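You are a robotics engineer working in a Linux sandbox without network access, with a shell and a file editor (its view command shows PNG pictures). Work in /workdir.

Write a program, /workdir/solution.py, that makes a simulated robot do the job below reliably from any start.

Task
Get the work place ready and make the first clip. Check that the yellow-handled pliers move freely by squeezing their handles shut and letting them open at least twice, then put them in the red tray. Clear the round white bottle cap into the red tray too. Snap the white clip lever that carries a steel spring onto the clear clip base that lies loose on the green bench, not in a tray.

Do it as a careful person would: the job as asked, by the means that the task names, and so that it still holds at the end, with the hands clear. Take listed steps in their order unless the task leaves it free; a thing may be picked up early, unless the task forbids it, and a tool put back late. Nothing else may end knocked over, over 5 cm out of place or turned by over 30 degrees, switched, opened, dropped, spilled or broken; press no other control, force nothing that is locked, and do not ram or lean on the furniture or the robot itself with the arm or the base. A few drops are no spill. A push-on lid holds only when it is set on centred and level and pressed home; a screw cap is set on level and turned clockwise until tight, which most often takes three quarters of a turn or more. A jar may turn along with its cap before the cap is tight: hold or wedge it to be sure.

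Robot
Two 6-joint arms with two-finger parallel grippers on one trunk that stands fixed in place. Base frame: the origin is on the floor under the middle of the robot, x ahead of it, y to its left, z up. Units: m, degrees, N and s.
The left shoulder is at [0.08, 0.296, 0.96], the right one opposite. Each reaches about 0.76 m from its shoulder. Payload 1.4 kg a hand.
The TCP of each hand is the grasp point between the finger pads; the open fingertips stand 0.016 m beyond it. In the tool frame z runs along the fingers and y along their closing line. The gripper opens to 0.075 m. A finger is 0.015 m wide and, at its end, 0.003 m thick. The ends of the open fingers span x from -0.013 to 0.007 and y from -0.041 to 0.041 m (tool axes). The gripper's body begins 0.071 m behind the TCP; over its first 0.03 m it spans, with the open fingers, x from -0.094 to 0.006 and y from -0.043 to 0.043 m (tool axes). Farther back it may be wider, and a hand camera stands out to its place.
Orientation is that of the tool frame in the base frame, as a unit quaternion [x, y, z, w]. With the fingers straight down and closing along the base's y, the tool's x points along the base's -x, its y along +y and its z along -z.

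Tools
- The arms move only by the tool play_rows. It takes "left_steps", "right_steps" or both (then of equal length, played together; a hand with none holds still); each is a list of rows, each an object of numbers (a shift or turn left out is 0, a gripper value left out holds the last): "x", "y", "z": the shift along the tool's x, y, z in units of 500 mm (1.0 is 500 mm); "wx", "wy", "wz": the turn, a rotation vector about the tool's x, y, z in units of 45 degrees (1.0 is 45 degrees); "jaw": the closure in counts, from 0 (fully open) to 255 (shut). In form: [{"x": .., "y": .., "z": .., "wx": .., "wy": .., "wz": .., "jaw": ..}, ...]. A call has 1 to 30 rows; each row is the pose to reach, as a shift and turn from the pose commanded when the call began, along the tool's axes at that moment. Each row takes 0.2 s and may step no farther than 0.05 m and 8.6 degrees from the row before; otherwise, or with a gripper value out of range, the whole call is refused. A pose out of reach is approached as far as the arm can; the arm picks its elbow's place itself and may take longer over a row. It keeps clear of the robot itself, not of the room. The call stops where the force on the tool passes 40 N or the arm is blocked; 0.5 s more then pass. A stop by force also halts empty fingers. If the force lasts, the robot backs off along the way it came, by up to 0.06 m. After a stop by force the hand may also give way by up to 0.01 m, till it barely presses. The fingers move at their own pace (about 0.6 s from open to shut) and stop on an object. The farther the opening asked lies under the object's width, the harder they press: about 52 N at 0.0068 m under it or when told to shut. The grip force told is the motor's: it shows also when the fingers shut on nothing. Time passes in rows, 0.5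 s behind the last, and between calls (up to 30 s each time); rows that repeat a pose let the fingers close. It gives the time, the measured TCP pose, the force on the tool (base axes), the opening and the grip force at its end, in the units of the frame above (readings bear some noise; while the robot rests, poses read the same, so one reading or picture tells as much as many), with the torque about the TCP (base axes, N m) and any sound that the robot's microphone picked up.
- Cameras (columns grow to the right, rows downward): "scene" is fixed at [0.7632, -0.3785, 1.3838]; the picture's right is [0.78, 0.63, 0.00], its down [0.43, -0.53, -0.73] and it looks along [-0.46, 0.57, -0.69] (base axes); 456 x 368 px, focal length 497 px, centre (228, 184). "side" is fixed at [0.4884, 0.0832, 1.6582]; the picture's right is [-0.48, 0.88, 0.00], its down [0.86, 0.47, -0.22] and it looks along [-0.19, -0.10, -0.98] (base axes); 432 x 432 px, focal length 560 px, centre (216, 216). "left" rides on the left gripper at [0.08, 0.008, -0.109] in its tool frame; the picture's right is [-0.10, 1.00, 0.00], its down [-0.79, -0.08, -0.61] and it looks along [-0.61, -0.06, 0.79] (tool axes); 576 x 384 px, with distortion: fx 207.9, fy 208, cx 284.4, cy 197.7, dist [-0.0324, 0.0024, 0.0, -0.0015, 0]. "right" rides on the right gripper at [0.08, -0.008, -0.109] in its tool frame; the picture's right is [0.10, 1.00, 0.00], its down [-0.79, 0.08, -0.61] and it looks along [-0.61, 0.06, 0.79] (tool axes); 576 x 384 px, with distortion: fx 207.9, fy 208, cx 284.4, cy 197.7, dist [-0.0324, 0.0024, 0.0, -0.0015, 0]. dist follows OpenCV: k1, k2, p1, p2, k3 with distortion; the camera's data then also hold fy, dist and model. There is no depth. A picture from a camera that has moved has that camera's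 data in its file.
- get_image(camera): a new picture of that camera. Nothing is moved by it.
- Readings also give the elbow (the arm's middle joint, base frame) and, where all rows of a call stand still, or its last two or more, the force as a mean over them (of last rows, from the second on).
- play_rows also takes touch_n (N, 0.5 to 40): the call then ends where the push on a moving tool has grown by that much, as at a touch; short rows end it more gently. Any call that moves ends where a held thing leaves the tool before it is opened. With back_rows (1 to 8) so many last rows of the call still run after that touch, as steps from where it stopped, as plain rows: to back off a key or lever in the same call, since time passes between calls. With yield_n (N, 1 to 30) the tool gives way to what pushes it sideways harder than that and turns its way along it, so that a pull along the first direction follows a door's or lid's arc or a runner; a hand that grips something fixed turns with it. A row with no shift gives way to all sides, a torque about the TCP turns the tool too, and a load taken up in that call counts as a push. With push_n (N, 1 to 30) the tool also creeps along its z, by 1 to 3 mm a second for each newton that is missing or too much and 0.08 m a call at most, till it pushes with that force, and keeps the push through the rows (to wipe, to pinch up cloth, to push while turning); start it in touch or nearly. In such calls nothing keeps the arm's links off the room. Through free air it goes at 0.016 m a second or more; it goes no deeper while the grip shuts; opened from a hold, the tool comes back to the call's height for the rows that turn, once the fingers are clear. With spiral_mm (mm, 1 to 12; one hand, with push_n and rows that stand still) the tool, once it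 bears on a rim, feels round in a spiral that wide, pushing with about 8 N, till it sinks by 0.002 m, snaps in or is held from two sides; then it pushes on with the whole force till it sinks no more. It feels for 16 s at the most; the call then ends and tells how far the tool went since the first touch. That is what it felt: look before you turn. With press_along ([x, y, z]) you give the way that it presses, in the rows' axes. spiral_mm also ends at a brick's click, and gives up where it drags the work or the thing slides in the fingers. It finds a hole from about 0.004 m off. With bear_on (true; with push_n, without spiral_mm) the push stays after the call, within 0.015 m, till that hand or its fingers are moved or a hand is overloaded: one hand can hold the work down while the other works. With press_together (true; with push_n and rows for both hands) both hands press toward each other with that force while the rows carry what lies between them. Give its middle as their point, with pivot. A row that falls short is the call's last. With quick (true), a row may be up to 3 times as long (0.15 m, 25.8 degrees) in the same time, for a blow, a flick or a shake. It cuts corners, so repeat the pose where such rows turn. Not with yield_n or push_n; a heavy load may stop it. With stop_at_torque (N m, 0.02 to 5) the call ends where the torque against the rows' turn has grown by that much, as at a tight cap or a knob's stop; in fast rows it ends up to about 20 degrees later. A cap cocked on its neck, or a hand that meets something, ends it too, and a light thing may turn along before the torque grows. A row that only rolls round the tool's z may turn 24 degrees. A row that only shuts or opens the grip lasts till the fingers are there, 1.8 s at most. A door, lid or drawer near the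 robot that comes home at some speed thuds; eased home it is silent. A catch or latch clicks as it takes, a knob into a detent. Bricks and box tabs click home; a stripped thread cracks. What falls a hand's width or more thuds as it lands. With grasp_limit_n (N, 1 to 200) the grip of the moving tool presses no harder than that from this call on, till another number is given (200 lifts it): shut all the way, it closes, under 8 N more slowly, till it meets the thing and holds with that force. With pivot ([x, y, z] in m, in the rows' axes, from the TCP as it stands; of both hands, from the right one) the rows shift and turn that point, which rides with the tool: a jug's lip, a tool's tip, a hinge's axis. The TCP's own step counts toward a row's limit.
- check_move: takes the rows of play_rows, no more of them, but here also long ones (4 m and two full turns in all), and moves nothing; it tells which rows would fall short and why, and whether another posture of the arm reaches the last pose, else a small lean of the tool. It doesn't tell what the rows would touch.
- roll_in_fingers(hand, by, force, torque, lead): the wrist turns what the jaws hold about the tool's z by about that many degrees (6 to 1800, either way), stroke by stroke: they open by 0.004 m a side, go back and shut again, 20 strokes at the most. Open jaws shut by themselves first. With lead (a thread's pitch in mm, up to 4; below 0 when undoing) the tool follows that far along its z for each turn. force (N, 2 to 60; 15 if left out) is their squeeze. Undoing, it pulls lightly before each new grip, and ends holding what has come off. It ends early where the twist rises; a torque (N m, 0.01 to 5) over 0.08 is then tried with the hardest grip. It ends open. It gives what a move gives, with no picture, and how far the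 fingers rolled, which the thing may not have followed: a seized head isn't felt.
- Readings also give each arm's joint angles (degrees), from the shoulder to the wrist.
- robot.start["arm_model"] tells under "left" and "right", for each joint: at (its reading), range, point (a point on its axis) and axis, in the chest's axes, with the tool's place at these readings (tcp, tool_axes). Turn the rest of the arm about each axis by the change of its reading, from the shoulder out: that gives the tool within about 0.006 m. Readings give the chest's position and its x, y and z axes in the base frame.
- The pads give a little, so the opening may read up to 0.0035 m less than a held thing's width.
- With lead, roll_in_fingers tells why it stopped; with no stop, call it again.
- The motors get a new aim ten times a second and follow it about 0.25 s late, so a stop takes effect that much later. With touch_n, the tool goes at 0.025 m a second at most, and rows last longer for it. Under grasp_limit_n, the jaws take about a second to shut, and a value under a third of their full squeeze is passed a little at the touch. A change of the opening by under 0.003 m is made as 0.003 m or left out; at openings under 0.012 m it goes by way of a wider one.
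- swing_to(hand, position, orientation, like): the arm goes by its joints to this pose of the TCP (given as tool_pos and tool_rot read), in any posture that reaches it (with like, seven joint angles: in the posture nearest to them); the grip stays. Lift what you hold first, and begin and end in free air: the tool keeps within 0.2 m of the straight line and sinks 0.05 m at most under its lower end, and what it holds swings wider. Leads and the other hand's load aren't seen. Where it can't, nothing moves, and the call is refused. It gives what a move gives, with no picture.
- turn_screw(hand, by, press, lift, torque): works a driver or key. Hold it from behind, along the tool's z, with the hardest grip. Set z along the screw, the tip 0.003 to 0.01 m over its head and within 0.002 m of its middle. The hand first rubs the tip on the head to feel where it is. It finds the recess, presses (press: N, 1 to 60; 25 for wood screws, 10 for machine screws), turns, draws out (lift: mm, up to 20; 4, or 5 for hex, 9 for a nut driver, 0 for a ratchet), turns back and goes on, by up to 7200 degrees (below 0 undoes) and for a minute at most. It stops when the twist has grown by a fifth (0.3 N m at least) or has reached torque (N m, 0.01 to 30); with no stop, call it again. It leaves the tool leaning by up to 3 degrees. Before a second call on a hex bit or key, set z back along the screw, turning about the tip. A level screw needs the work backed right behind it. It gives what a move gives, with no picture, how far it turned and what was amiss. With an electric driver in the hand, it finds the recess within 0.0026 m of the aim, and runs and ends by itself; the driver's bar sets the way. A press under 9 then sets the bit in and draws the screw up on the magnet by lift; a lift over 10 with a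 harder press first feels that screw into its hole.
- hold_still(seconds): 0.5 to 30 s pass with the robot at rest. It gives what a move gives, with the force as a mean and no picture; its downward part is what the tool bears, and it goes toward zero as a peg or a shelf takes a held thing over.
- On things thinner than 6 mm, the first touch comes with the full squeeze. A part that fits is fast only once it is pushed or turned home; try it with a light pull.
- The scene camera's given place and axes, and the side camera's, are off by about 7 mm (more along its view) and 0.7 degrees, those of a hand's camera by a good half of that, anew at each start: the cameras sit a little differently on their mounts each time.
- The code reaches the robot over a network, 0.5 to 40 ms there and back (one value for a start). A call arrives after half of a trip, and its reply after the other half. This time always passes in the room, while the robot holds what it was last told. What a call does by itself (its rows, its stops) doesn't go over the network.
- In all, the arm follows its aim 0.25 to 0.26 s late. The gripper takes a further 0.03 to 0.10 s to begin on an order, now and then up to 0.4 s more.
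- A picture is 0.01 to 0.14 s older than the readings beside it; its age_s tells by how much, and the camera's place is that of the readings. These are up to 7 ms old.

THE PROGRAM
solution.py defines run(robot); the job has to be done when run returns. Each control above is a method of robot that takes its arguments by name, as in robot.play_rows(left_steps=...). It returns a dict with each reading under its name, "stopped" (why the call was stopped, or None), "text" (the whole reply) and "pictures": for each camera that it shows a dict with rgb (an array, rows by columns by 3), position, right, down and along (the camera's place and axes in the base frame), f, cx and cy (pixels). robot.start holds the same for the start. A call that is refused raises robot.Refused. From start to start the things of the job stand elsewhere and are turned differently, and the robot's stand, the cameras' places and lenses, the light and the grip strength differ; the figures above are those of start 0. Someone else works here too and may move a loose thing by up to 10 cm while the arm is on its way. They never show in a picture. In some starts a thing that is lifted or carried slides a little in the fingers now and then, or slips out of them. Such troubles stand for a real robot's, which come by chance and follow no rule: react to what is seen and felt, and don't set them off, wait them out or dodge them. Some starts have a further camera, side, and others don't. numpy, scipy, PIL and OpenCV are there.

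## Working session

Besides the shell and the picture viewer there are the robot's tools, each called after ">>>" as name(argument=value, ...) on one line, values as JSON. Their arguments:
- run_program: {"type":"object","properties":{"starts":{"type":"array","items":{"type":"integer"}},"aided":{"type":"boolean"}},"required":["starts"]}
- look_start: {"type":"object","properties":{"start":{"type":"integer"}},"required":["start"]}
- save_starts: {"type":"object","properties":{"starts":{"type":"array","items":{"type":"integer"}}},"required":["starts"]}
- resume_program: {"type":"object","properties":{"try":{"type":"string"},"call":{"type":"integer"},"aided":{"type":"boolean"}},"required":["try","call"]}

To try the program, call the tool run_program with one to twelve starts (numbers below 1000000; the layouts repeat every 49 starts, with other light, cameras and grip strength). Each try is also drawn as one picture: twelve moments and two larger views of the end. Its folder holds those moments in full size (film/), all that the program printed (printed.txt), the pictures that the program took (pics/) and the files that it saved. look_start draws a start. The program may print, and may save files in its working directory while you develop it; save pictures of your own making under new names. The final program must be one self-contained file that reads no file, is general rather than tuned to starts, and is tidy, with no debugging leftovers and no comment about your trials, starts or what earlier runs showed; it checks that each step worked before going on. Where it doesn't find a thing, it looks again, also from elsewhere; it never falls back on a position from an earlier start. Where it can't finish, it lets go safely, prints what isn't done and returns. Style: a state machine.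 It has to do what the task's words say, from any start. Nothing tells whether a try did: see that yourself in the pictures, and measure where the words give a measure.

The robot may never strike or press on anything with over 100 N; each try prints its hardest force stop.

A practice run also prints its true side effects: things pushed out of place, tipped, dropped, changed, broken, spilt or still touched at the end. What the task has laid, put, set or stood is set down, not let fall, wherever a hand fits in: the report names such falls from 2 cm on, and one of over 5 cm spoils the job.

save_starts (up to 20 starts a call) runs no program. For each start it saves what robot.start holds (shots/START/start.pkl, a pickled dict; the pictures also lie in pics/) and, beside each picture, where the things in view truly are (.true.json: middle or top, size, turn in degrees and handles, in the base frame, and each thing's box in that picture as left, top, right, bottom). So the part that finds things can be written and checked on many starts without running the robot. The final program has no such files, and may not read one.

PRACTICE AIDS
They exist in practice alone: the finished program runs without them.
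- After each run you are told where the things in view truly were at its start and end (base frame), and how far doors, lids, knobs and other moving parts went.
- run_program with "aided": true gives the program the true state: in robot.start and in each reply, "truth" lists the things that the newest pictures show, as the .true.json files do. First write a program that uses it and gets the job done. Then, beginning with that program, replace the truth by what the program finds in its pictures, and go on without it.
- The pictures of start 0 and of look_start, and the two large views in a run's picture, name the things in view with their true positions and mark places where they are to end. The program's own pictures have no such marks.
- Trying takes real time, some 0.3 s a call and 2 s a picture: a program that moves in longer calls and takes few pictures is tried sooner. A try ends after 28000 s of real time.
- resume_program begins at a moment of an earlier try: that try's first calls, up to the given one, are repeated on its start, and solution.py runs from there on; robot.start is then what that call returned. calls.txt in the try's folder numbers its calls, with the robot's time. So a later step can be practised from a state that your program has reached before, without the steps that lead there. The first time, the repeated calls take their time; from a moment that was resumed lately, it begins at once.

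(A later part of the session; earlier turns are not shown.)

```bash
cd /workdir; ls; wc -l src/*.py; cat dev/mk.sh; cat dev/dbg.py dev/quiet.py
```

```text
dev
old
pics
runs
shots
solution.py
src
start0
  111 src/a_kin.py
  219 src/b_fit.py
  222 src/c_things.py
  227 src/d_map.py
  144 src/e_arm.py
  224 src/f_room.py
  162 src/g_clip.py
  328 src/h_job.py
 1637 total
cd /workdir; cat src/[a-z]_*.py dev/rec.py "$@" > solution.py

import time as _time
def _wrap(cls,name,after):
    old=getattr(cls,name)
    def new(self,*a,**k):
        t=_time.process_time(); r=old(self,*a,**k); after(self,r,_time.process_time()-t,*a,**k); return r
    setattr(cls,name,new)
RB=[None]
def P(*a): print('[%d]'%RB[0].n,*a,flush=True)
def _tp(n):
    try: return RB[0].tp(n)
    except KeyError: return np.zeros(3),0,0
def _opt(o):
    if not o.hand: return 'none'
    r=o.grasp.tool.rot; return '%s ease %.1f face %.0f lean %.0f bank %.0f'%(o.hand,o.ease,heading(r[:,0]),np.degrees(np.arcsin(-r[2,0])),np.degrees(np.arcsin(r[2,1])))+(' goal %s %.0f'%((o.goal.pos[:2]*1000).round(),o.goal.yaw) if o.goal else '')
def _err(E,k):
    p,y,t=_tp(k.name); e=E.place(k); c=e({'pliers':[.0165,-.011,0]}.get(k.name,[0,0,0]))*1000
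    return '%s %s %.0f'%(k.name,(c-p)[:2].round(),wrap(e.yaw-y) if k.period==360 else 0)
_wrap(Job,'survey',lambda s,r,t:P('survey %.0fs'%t,[_err(s.estimate,k) for k in s.estimate.things()]))
_wrap(Planner,'relay',lambda s,r,t,k,o:P('relay %.1fs'%t,k.name,_opt(r)))
_wrap(Planner,'slide',lambda s,r,t,k:P('slide %.1fs'%t,k.name,_opt(r)))
_wrap(Worker,'choose',lambda s,r,t,k,o:P('choose',k.name,_opt(r)))
_wrap(Worker,'find',lambda s,r,t,*k:P('found',_err(s.estimate,r),r in KINDS))
_wrap(Worker,'reach',lambda s,r,t,k,o:P('reached',k.name,'miss',((s.estimate.place(k)@o.grasp.tool).pos-r.tool.pos)*-1000 if k.period else '','q',r.joints.round()))
_wrap(Worker,'take',lambda s,r,t,k,o,**kw:P('took',k.name,'gap %.1f'%(r.gap*1000),'held',r.held.pos*1000))
_wrap(Worker,'confirm',lambda s,r,t,a,k:P('confirmed',_err(s.estimate,k),'true z,tilt',_tp(k.name)[0][2],_tp(k.name)[2]))
def _tr():
    (a,ya,ta),(b,yb,tb)=_tp('lever'),_tp('base'); return 'T %s %d %d|%d'%(((a-b)@turn(z=yb)+[2.8,0,-1]).round(),wrap(ya-yb),ta,tb)
_wrap(Seating,'stand_behind',lambda s,r,t:P('behind gap %.1f'%(s.arm.gap*1000),'held',s.arm.held.pos*1000,'q',s.arm.joints.round(),_tr()))
_wrap(Seating,'line_up',lambda s,r,t,aim,h,w:P('  lined aim',aim*1000,'at',s.offset()*1000))
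_rp=Seating.rests_on_posts
def _l(s):
    s.z0=s.offset()[2]*1000; _rp(s)
Seating.rests_on_posts=_l
_wrap(Odds,'missed_at',lambda s,r,t,l:P('  missed at',l*1000,'z %.1f'%RB[0].seat.z0,_tr()))
_wrap(Seating,'__init__',lambda s,r,t,*a:setattr(RB[0],'seat',s))
_wrap(Seating,'feel_posts',lambda s,r,t:P('  felt at z %.1f'%s.z0))
_wrap(Seating,'dips_in',lambda s,r,t:r and P('  IN',s.offset()*1000))
_bf=Seating.base_end_from
def _b(s,p):
    s.last=r=_bf(s,p); return r
Seating.base_end_from=_b
_wrap(Seating,'base_comes_along',lambda s,r,t:P('pull',r,None if s.last is None else s.last*1000,_tr(),'base z',_tp('base')[0][2]))
_press=Arm.press
def _p(a,f,pt=FINGERTIP):
    _press(a,f,pt); P('    press',f,'z %.1f'%((a.tool(pt)[2]-.754)*1000),'Fz',a.force[2],'gap %.1f'%(a.gap*1000),a.heard[-20:])
Arm.press=_p
def run(robot):
    RB[0]=rb=Rec(robot)
    try:
        job=Job(rb)
        for st in globals().get('SKIP',()): job.machine[st]=(lambda:None,)+job.machine[st][1:]
        job.run()
    finally: rb.save()
_wrap(Worker,'set_down',lambda s,r,t,a,g,o,f,*k:P('set down',f.name))
_wrap(Arm,'lower_onto',lambda s,r,t,h,**k:P('  lowered',r,'%.1f above, Fz %.1f'%((s.tool(FINGERTIP)[2]-h)*1000,s.force[2])))

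_run0=run
def run(robot):
    import sys,io,builtins
    real=sys.stdout; sys.stdout=f=open('dbg.txt','w')
    try: _run0(robot)
    finally:
        sys.stdout=real; f.close()
        L=open('dbg.txt').read().splitlines(); print('\n'.join([l for l in L if l.startswith(('Setback','Not','The job'))][-6:]))
```

```bash
cd /workdir; cat src/h_job.py
```

```text
# ---------------------------------------------------------------- the skills

PARKED = np.array([0, -10, 80, 75, 0, 0.0])
LOOKOUTS = np.array([[-32, 33, 80, 57, 0, -25.0], [-20, 33, 85, 60, 0, 70.0]])
MIRROR = {"left": np.ones(6), "right": np.array([-1, 1, 1, 1, -1, -1.0])}
LOOK_HEIGHT = 0.09


class Worker:
    """Looks round, takes things and sets them down. One arm works while the other is parked."""

    def __init__(self, robot):
        self.estimate = Estimate()
        self.arms = {hand: Arm(hand, robot, self.estimate) for hand in HANDS}
        self.eyes = Eyes(robot, self.estimate, self.arms)
        self.room = self.planner = None

    def rise(self, arm, height=0.14):
        arm.glide(arm.tool.raised(max(0.0, BENCH_Z + height - arm.tool(FINGERTIP)[2])))

    def park(self, arm):
        if np.abs(arm.joints - PARKED).max() > 3:
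            self.rise(arm)
            arm.follow([PARKED])

    def use(self, hand):
        for other in HANDS:
            if other != hand:
                self.park(self.arms[other])
        return self.arms[hand]

    def fixed_views(self):
        return (self.eyes.view(camera) for camera in self.eyes.fixed)

    def hand_views(self):
        """Pictures from high up, from two places for each empty hand."""
        for hand in () if any(arm.load for arm in self.arms.values()) else HANDS:
            arm = self.use(hand)
            self.rise(arm)
            for joints in LOOKOUTS:
                arm.follow([joints * MIRROR[hand]], gap=FULL_GAP)
                yield self.eyes.view(hand)

    def parked_views(self):
        for arm in self.arms.values():
            self.park(arm)
        yield from self.fixed_views()

    def find(self, *kinds):
        """Look for one thing in any of its forms, with one camera after the other; returns the form seen."""
        for kind in kinds:
            self.estimate.forget(kind)
        for view in chain(self.hand_views(), self.parked_views()):
            seen = self.eyes.scan(view, kinds)
            for kind in kinds:
                if kind in seen:
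                    return kind
        raise Setback(f"no camera shows the {kinds[0].name}")

    def need(self, *kinds):
        for kind in kinds:
            if not self.estimate.knows(kind):
                self.find(kind)

    def lose(self, kind):
        self.estimate.forget(kind)
        raise Setback(f"the place of the {kind.name} has changed")

    def travel(self, arm, goal, **options):
        """Go to a tool pose, no higher than it takes to stay clear of everything."""
        first, last = arm.joints, self.estimate.joints_for(arm.hand, goal)
        count = int(np.abs(last - first).max() / 6) + 2
        shares = np.linspace(0, 1, count)
        poses = [self.estimate.tool(arm.hand, first + share * (last - first)) for share in shares]
        ends = np.interp(shares, (0, 1), (arm.tool(FINGERTIP)[2], goal(FINGERTIP)[2]))
        points = hand_points(options.get("gap", arm.gap))
        if arm.load:
            points = np.vstack([points, arm.held(arm.load.shape.points)])
        for height in BENCH_Z + np.arange(0.02, 0.17, 0.01):
            route = [pose.raised(max(height, end) - pose(FINGERTIP)[2]) for pose, end in zip(poses, ends)]
            if all(min(self.room.clearance(pose(points), [])) > 0.012 for pose in route):
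                break
        level = [self.estimate.joints_for(arm.hand, pose) for pose in route[1:]]
        arm.follow(arm.line(arm.tool, route[0]) + level + arm.line(route[-1], goal), pace=0.025, **options)

    def reach(self, kind, option):
        """Bring the fingers down to a thing, looking at it on the way, and feel for the height."""
        arm, grasp, planned = self.use(option.hand), option.grasp, self.estimate.place(kind)

        def tool(height):
            place = self.estimate.place(kind)
            return (place if kind.period else Pose(place.pos, planned.rot)).raised(height) @ grasp.tool

        self.travel(arm, tool(LOOK_HEIGHT), gap=FULL_GAP)
        if kind not in self.eyes.scan(self.eyes.view(arm.hand)):
            self.lose(kind)
        for height in (0.04, 0.016):
            arm.glide(tool(height), gap=grasp.opening)
            view = self.eyes.view(arm.hand)
            if kind not in self.eyes.scan(view) and self.eyes.in_sight(view, kind):
                self.lose(kind)
        arm.settle(tool(0.014)(FINGERTIP), (0.001, 0.002))
        floor = tool(-grasp.rise)(FINGERTIP)[2]
        if not arm.lower_onto(floor) or arm.tool(FINGERTIP)[2] > floor + 0.008:
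            raise Setback(f"the fingers did not get down to the {kind.name}")
        self.estimate.take_height(arm.hand, lambda: arm.tool(FINGERTIP)[2:] - floor + 0.9 * MM, 0.4 * MM)
        arm.dip(-grasp.rise - 0.001)
        for _ in range(2):
            view = self.eyes.view(arm.hand)
            if not self.eyes.track(view, kind) and self.eyes.in_sight(view, kind):
                self.lose(kind)
            arm.settle(tool(0)(FINGERTIP), (0.8 * MM, 0.5 * MM))
        return arm

    def take(self, kind, option):
        arm, grasp = self.reach(kind, option), option.grasp
        held = arm.tool.inv() @ self.estimate.place(kind)
        arm.grip(0, rows=5, grasp_limit_n=4)
        arm.grip(0, grasp_limit_n=grasp.force)
        self.estimate.forget(kind)
        if not grasp.widths[0] < arm.gap < grasp.widths[1]:
            raise Setback(f"the fingers missed the {kind.name}")
        arm.load, arm.held = kind, Pose(held.pos * [1, 0, 1], grasp.tool.inv().rot) @ kind.rest
        arm.glide(arm.tool.raised(0.018), spacing=0.005)
        return arm

    def release(self, arm, opening):
        arm.play([arm.joints])
        arm.load = None
        arm.grip(opening, rows=3)
        arm.glide(arm.tool.raised(0.045), spacing=0.008)

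    def set_down(self, arm, goal, opening, form, landmark=None):
        """Lower the held thing till it is borne, and let go. `goal` is its pose, from the landmark if there is one."""
        def pose():
            return self.estimate.place(landmark) @ goal if landmark else goal

        def tool(height):
            return pose().raised(height) @ form.rest @ arm.held.inv()

        self.travel(arm, tool(0.045))
        if landmark:
            if not set(self.eyes.scan(self.eyes.view(arm.hand))) & {landmark, *STOWED.values()}:
                self.lose(landmark)
            arm.glide(tool(0.028))
            arm.settle(tool(0.028)(FINGERTIP), (0.001, 0.002))
        arm.glide(tool(0.007), spacing=0.005)
        arm.settle(tool(0.006)(FINGERTIP), (0.0015, 0.002), tries=5)
        floor = tool(0)(FINGERTIP)[2]
        if not arm.lower_onto(floor) or arm.tool(FINGERTIP)[2] > floor + 0.012:
            raise Setback(f"the {form.name} did not come to rest at the right height")
        self.estimate.expect(form, pose(), 0.008)
        self.release(arm, opening)

    def confirm(self, arm, form):
        """Look at a thing that has just been let go."""
        self.rise(arm, LOOK_HEIGHT + 0.02)
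        arm.grip(FULL_GAP)
        if form not in self.eyes.scan(self.eyes.view(arm.hand), [form]):
            self.lose(form)

    def carry(self, kind, option, form, landmark=None):
        goal = self.estimate.place(landmark).inv() @ option.goal if landmark else option.goal
        arm = self.take(kind, option)
        self.set_down(arm, goal @ kind.rest @ form.rest.inv(), option.grasp.letting_go, form, landmark)
        self.confirm(arm, form)

    def slide(self, kind, option):
        """Draw a thing along the bench under the shut fingertips."""
        shift = option.goal.pos - self.estimate.place(kind).pos
        arm = self.reach(kind, option)
        start = arm.tool.raised(-option.grasp.rise)
        self.estimate.expect(kind, option.goal, 0.015)
        arm.follow(arm.line(start, start, 0.01), force=option.grasp.force)
        arm.follow(arm.line(start, start.moved(shift), 0.008), force=option.grasp.force)
        self.release(arm, 0.0)
        self.confirm(arm, kind)

    def choose(self, kind, options):
        """The easiest option; where none is easy, the thing is first brought to a better spot."""
        for move in range(3):
            best = self.planner.best_at(kind, self.estimate.place(kind), options)
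            if best.ease >= EASY or move == 2:
                break
            to_beat, ceiling = best.ease + 2 * bool(best.hand), max([option.ease for option in options] + [FEASIBLE])
            relay = self.planner.relay(kind, options)
            slide = self.planner.slide(kind) if relay.ease < min(EASY, ceiling) else Option(FEASIBLE)
            if min(slide.ease, ceiling) > max(to_beat, relay.ease + 2 * bool(relay.hand)):
                self.slide(kind, slide)
            elif relay.ease > to_beat:
                self.carry(kind, relay, kind)
            else:
                break
        if not best.hand:
            raise Setback(f"the {kind.name} cannot be reached")
        return best

    def put_aside(self, arm):
        """Set what the hand holds down on the nearest free spot of the bench."""
        kind, grasp = arm.load, Grasp(arm.load.rest @ arm.held.inv(), arm.gap / MM + 12)
        below = arm.tool(arm.held.pos)
        goals = [(PLENTY - 50 * np.hypot(*(spot.pos - below)[:2]), spot) for _, spot in self.room.spots(kind)]
        for option in self.planner.carrying(kind, goals, [Option(PLENTY, arm.hand, grasp)]):
            return self.set_down(arm, option.goal, grasp.letting_go, kind)
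        self.let_go(arm)

    def let_go(self, arm):
        """Lower what the hand holds onto whatever is under it."""
        arm.lower_onto(BENCH_Z + 0.04, beyond=0.055)
        self.release(arm, arm.gap + 0.008)

    def free_hands(self):
        """Set down what a hand still holds, open it and lift it clear."""
        for arm in self.arms.values():
            for kind in (TRAY, BASE):
                if arm.load and arm.load is not kind and not self.estimate.knows(kind):
                    self.rise(arm, 0.045)
                    any(kind in self.eyes.scan(self.eyes.view(name), [kind]) for name in [arm.hand, *self.eyes.fixed])
            if arm.load:
                self.put_aside(arm)
            elif arm.tool(FINGERTIP)[2] < BENCH_Z + 0.04:
                self.release(arm, min(arm.gap + 0.01, FULL_GAP))


# ---------------------------------------------------------------- the job

class State(Enum):
    SURVEY = "finding the things"
    CHECK_PLIERS = "checking the pliers"
    STOW_PLIERS = "putting the pliers in the tray"
    STOW_CAP = "putting the cap in the tray"
    MAKE_CLIP = "snapping the lever onto the base"
    WITHDRAW = "taking the hands away"
    END = "end"


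class Job(Worker):
    """The state machine. A state that meets a setback is entered again, with free hands and after a new look."""

    TRIES = 7

    def __init__(self, robot):
        super().__init__(robot)
        self.robot, self.snapped = robot, False
        self.machine = {  # state: its action, the next state, and the next state when it has to be given up
            State.SURVEY: (self.survey, State.CHECK_PLIERS, State.WITHDRAW),
            State.CHECK_PLIERS: (self.check_pliers, State.STOW_PLIERS, State.STOW_PLIERS),
            State.STOW_PLIERS: (lambda: self.stow(PLIERS), State.STOW_CAP, State.STOW_CAP),
            State.STOW_CAP: (lambda: self.stow(CAP), State.MAKE_CLIP, State.MAKE_CLIP),
            State.MAKE_CLIP: (self.make_clip, State.WITHDRAW, State.WITHDRAW),
            State.WITHDRAW: (self.withdraw, State.END, State.END)}

    def run(self):
        state, setbacks, done = State.SURVEY, Counter(), set()
        while state is not State.END:
            action, following, instead = self.machine[state]
            try:
                if state is not State.WITHDRAW or not setbacks[state]:
                    self.free_hands()
                action()
                done.add(state)
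                state = following
            except (Setback, self.robot.Refused) as setback:
                print(f"Setback in {state.value}: {setback}")
                self.estimate.unsettle()
                setbacks[state] += 1
                if setbacks[state] == self.TRIES:
                    state = instead
        undone = [state.value for state in self.machine if state not in done]
        print("Not done: " + "; ".join(undone) if undone else "The job is done.")

    def survey(self):
        views = []
        for view in chain(self.fixed_views(), self.hand_views()):
            self.eyes.scan(view, [kind for kind in KINDS if not self.estimate.knows(kind)])
            views.append(view)
        self.room = Room(self.estimate, views)
        self.planner = Planner(self.estimate, self.room)

    def check_pliers(self):
        self.need(PLIERS)
        option = self.choose(PLIERS, free_choice(SQUEEZING))
        arm, (least, most) = self.reach(PLIERS, option), option.grasp.widths
        for _ in range(3):
            shut = arm.grip(0, rows=7, grasp_limit_n=option.grasp.force)
            arm.grip(FULL_GAP, rows=4)
            if not least < shut < most:
                raise Setback("the pliers' handles did not shut")
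        self.release(arm, FULL_GAP)
        self.estimate.expect(PLIERS, self.estimate.place(PLIERS), 0.008)
        self.confirm(arm, PLIERS)

    def stow(self, kind):
        stowed = STOWED[kind]
        self.need(TRAY)
        if not self.estimate.knows(kind) and self.find(kind, stowed) is stowed:
            return
        goals = self.planner.pliers_goals() if kind is PLIERS else self.planner.cap_goals()
        option = self.choose(kind, self.planner.carrying(kind, goals, free_choice(CARRYING[kind])))
        self.carry(kind, option, stowed, landmark=TRAY)

    def make_clip(self):
        if self.snapped:
            return
        self.need(LEVER, BASE)
        option = self.choose(LEVER, free_choice([LEVER_GRASP]))
        self.choose(BASE, [Option(PLENTY, option.hand, SEAT_GRASP)])
        arm = self.take(LEVER, option)
        seating = Seating(arm, self.eyes)
        self.travel(arm, seating.tool_for(BEHIND).raised(0.01))
        self.snapped = seating.run()
        floor = arm.tool(FINGERTIP)[2]
        if not seating.base_comes_along():
            self.snapped = False
            raise Setback("the lever did not snap onto the base")
        arm.lower_onto(floor)
        self.release(arm, option.grasp.letting_go)

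    def withdraw(self):
        for arm in self.arms.values():
            if arm.load:
                self.let_go(arm)
            self.park(arm)


def run(robot):
    Job(robot).run()
```

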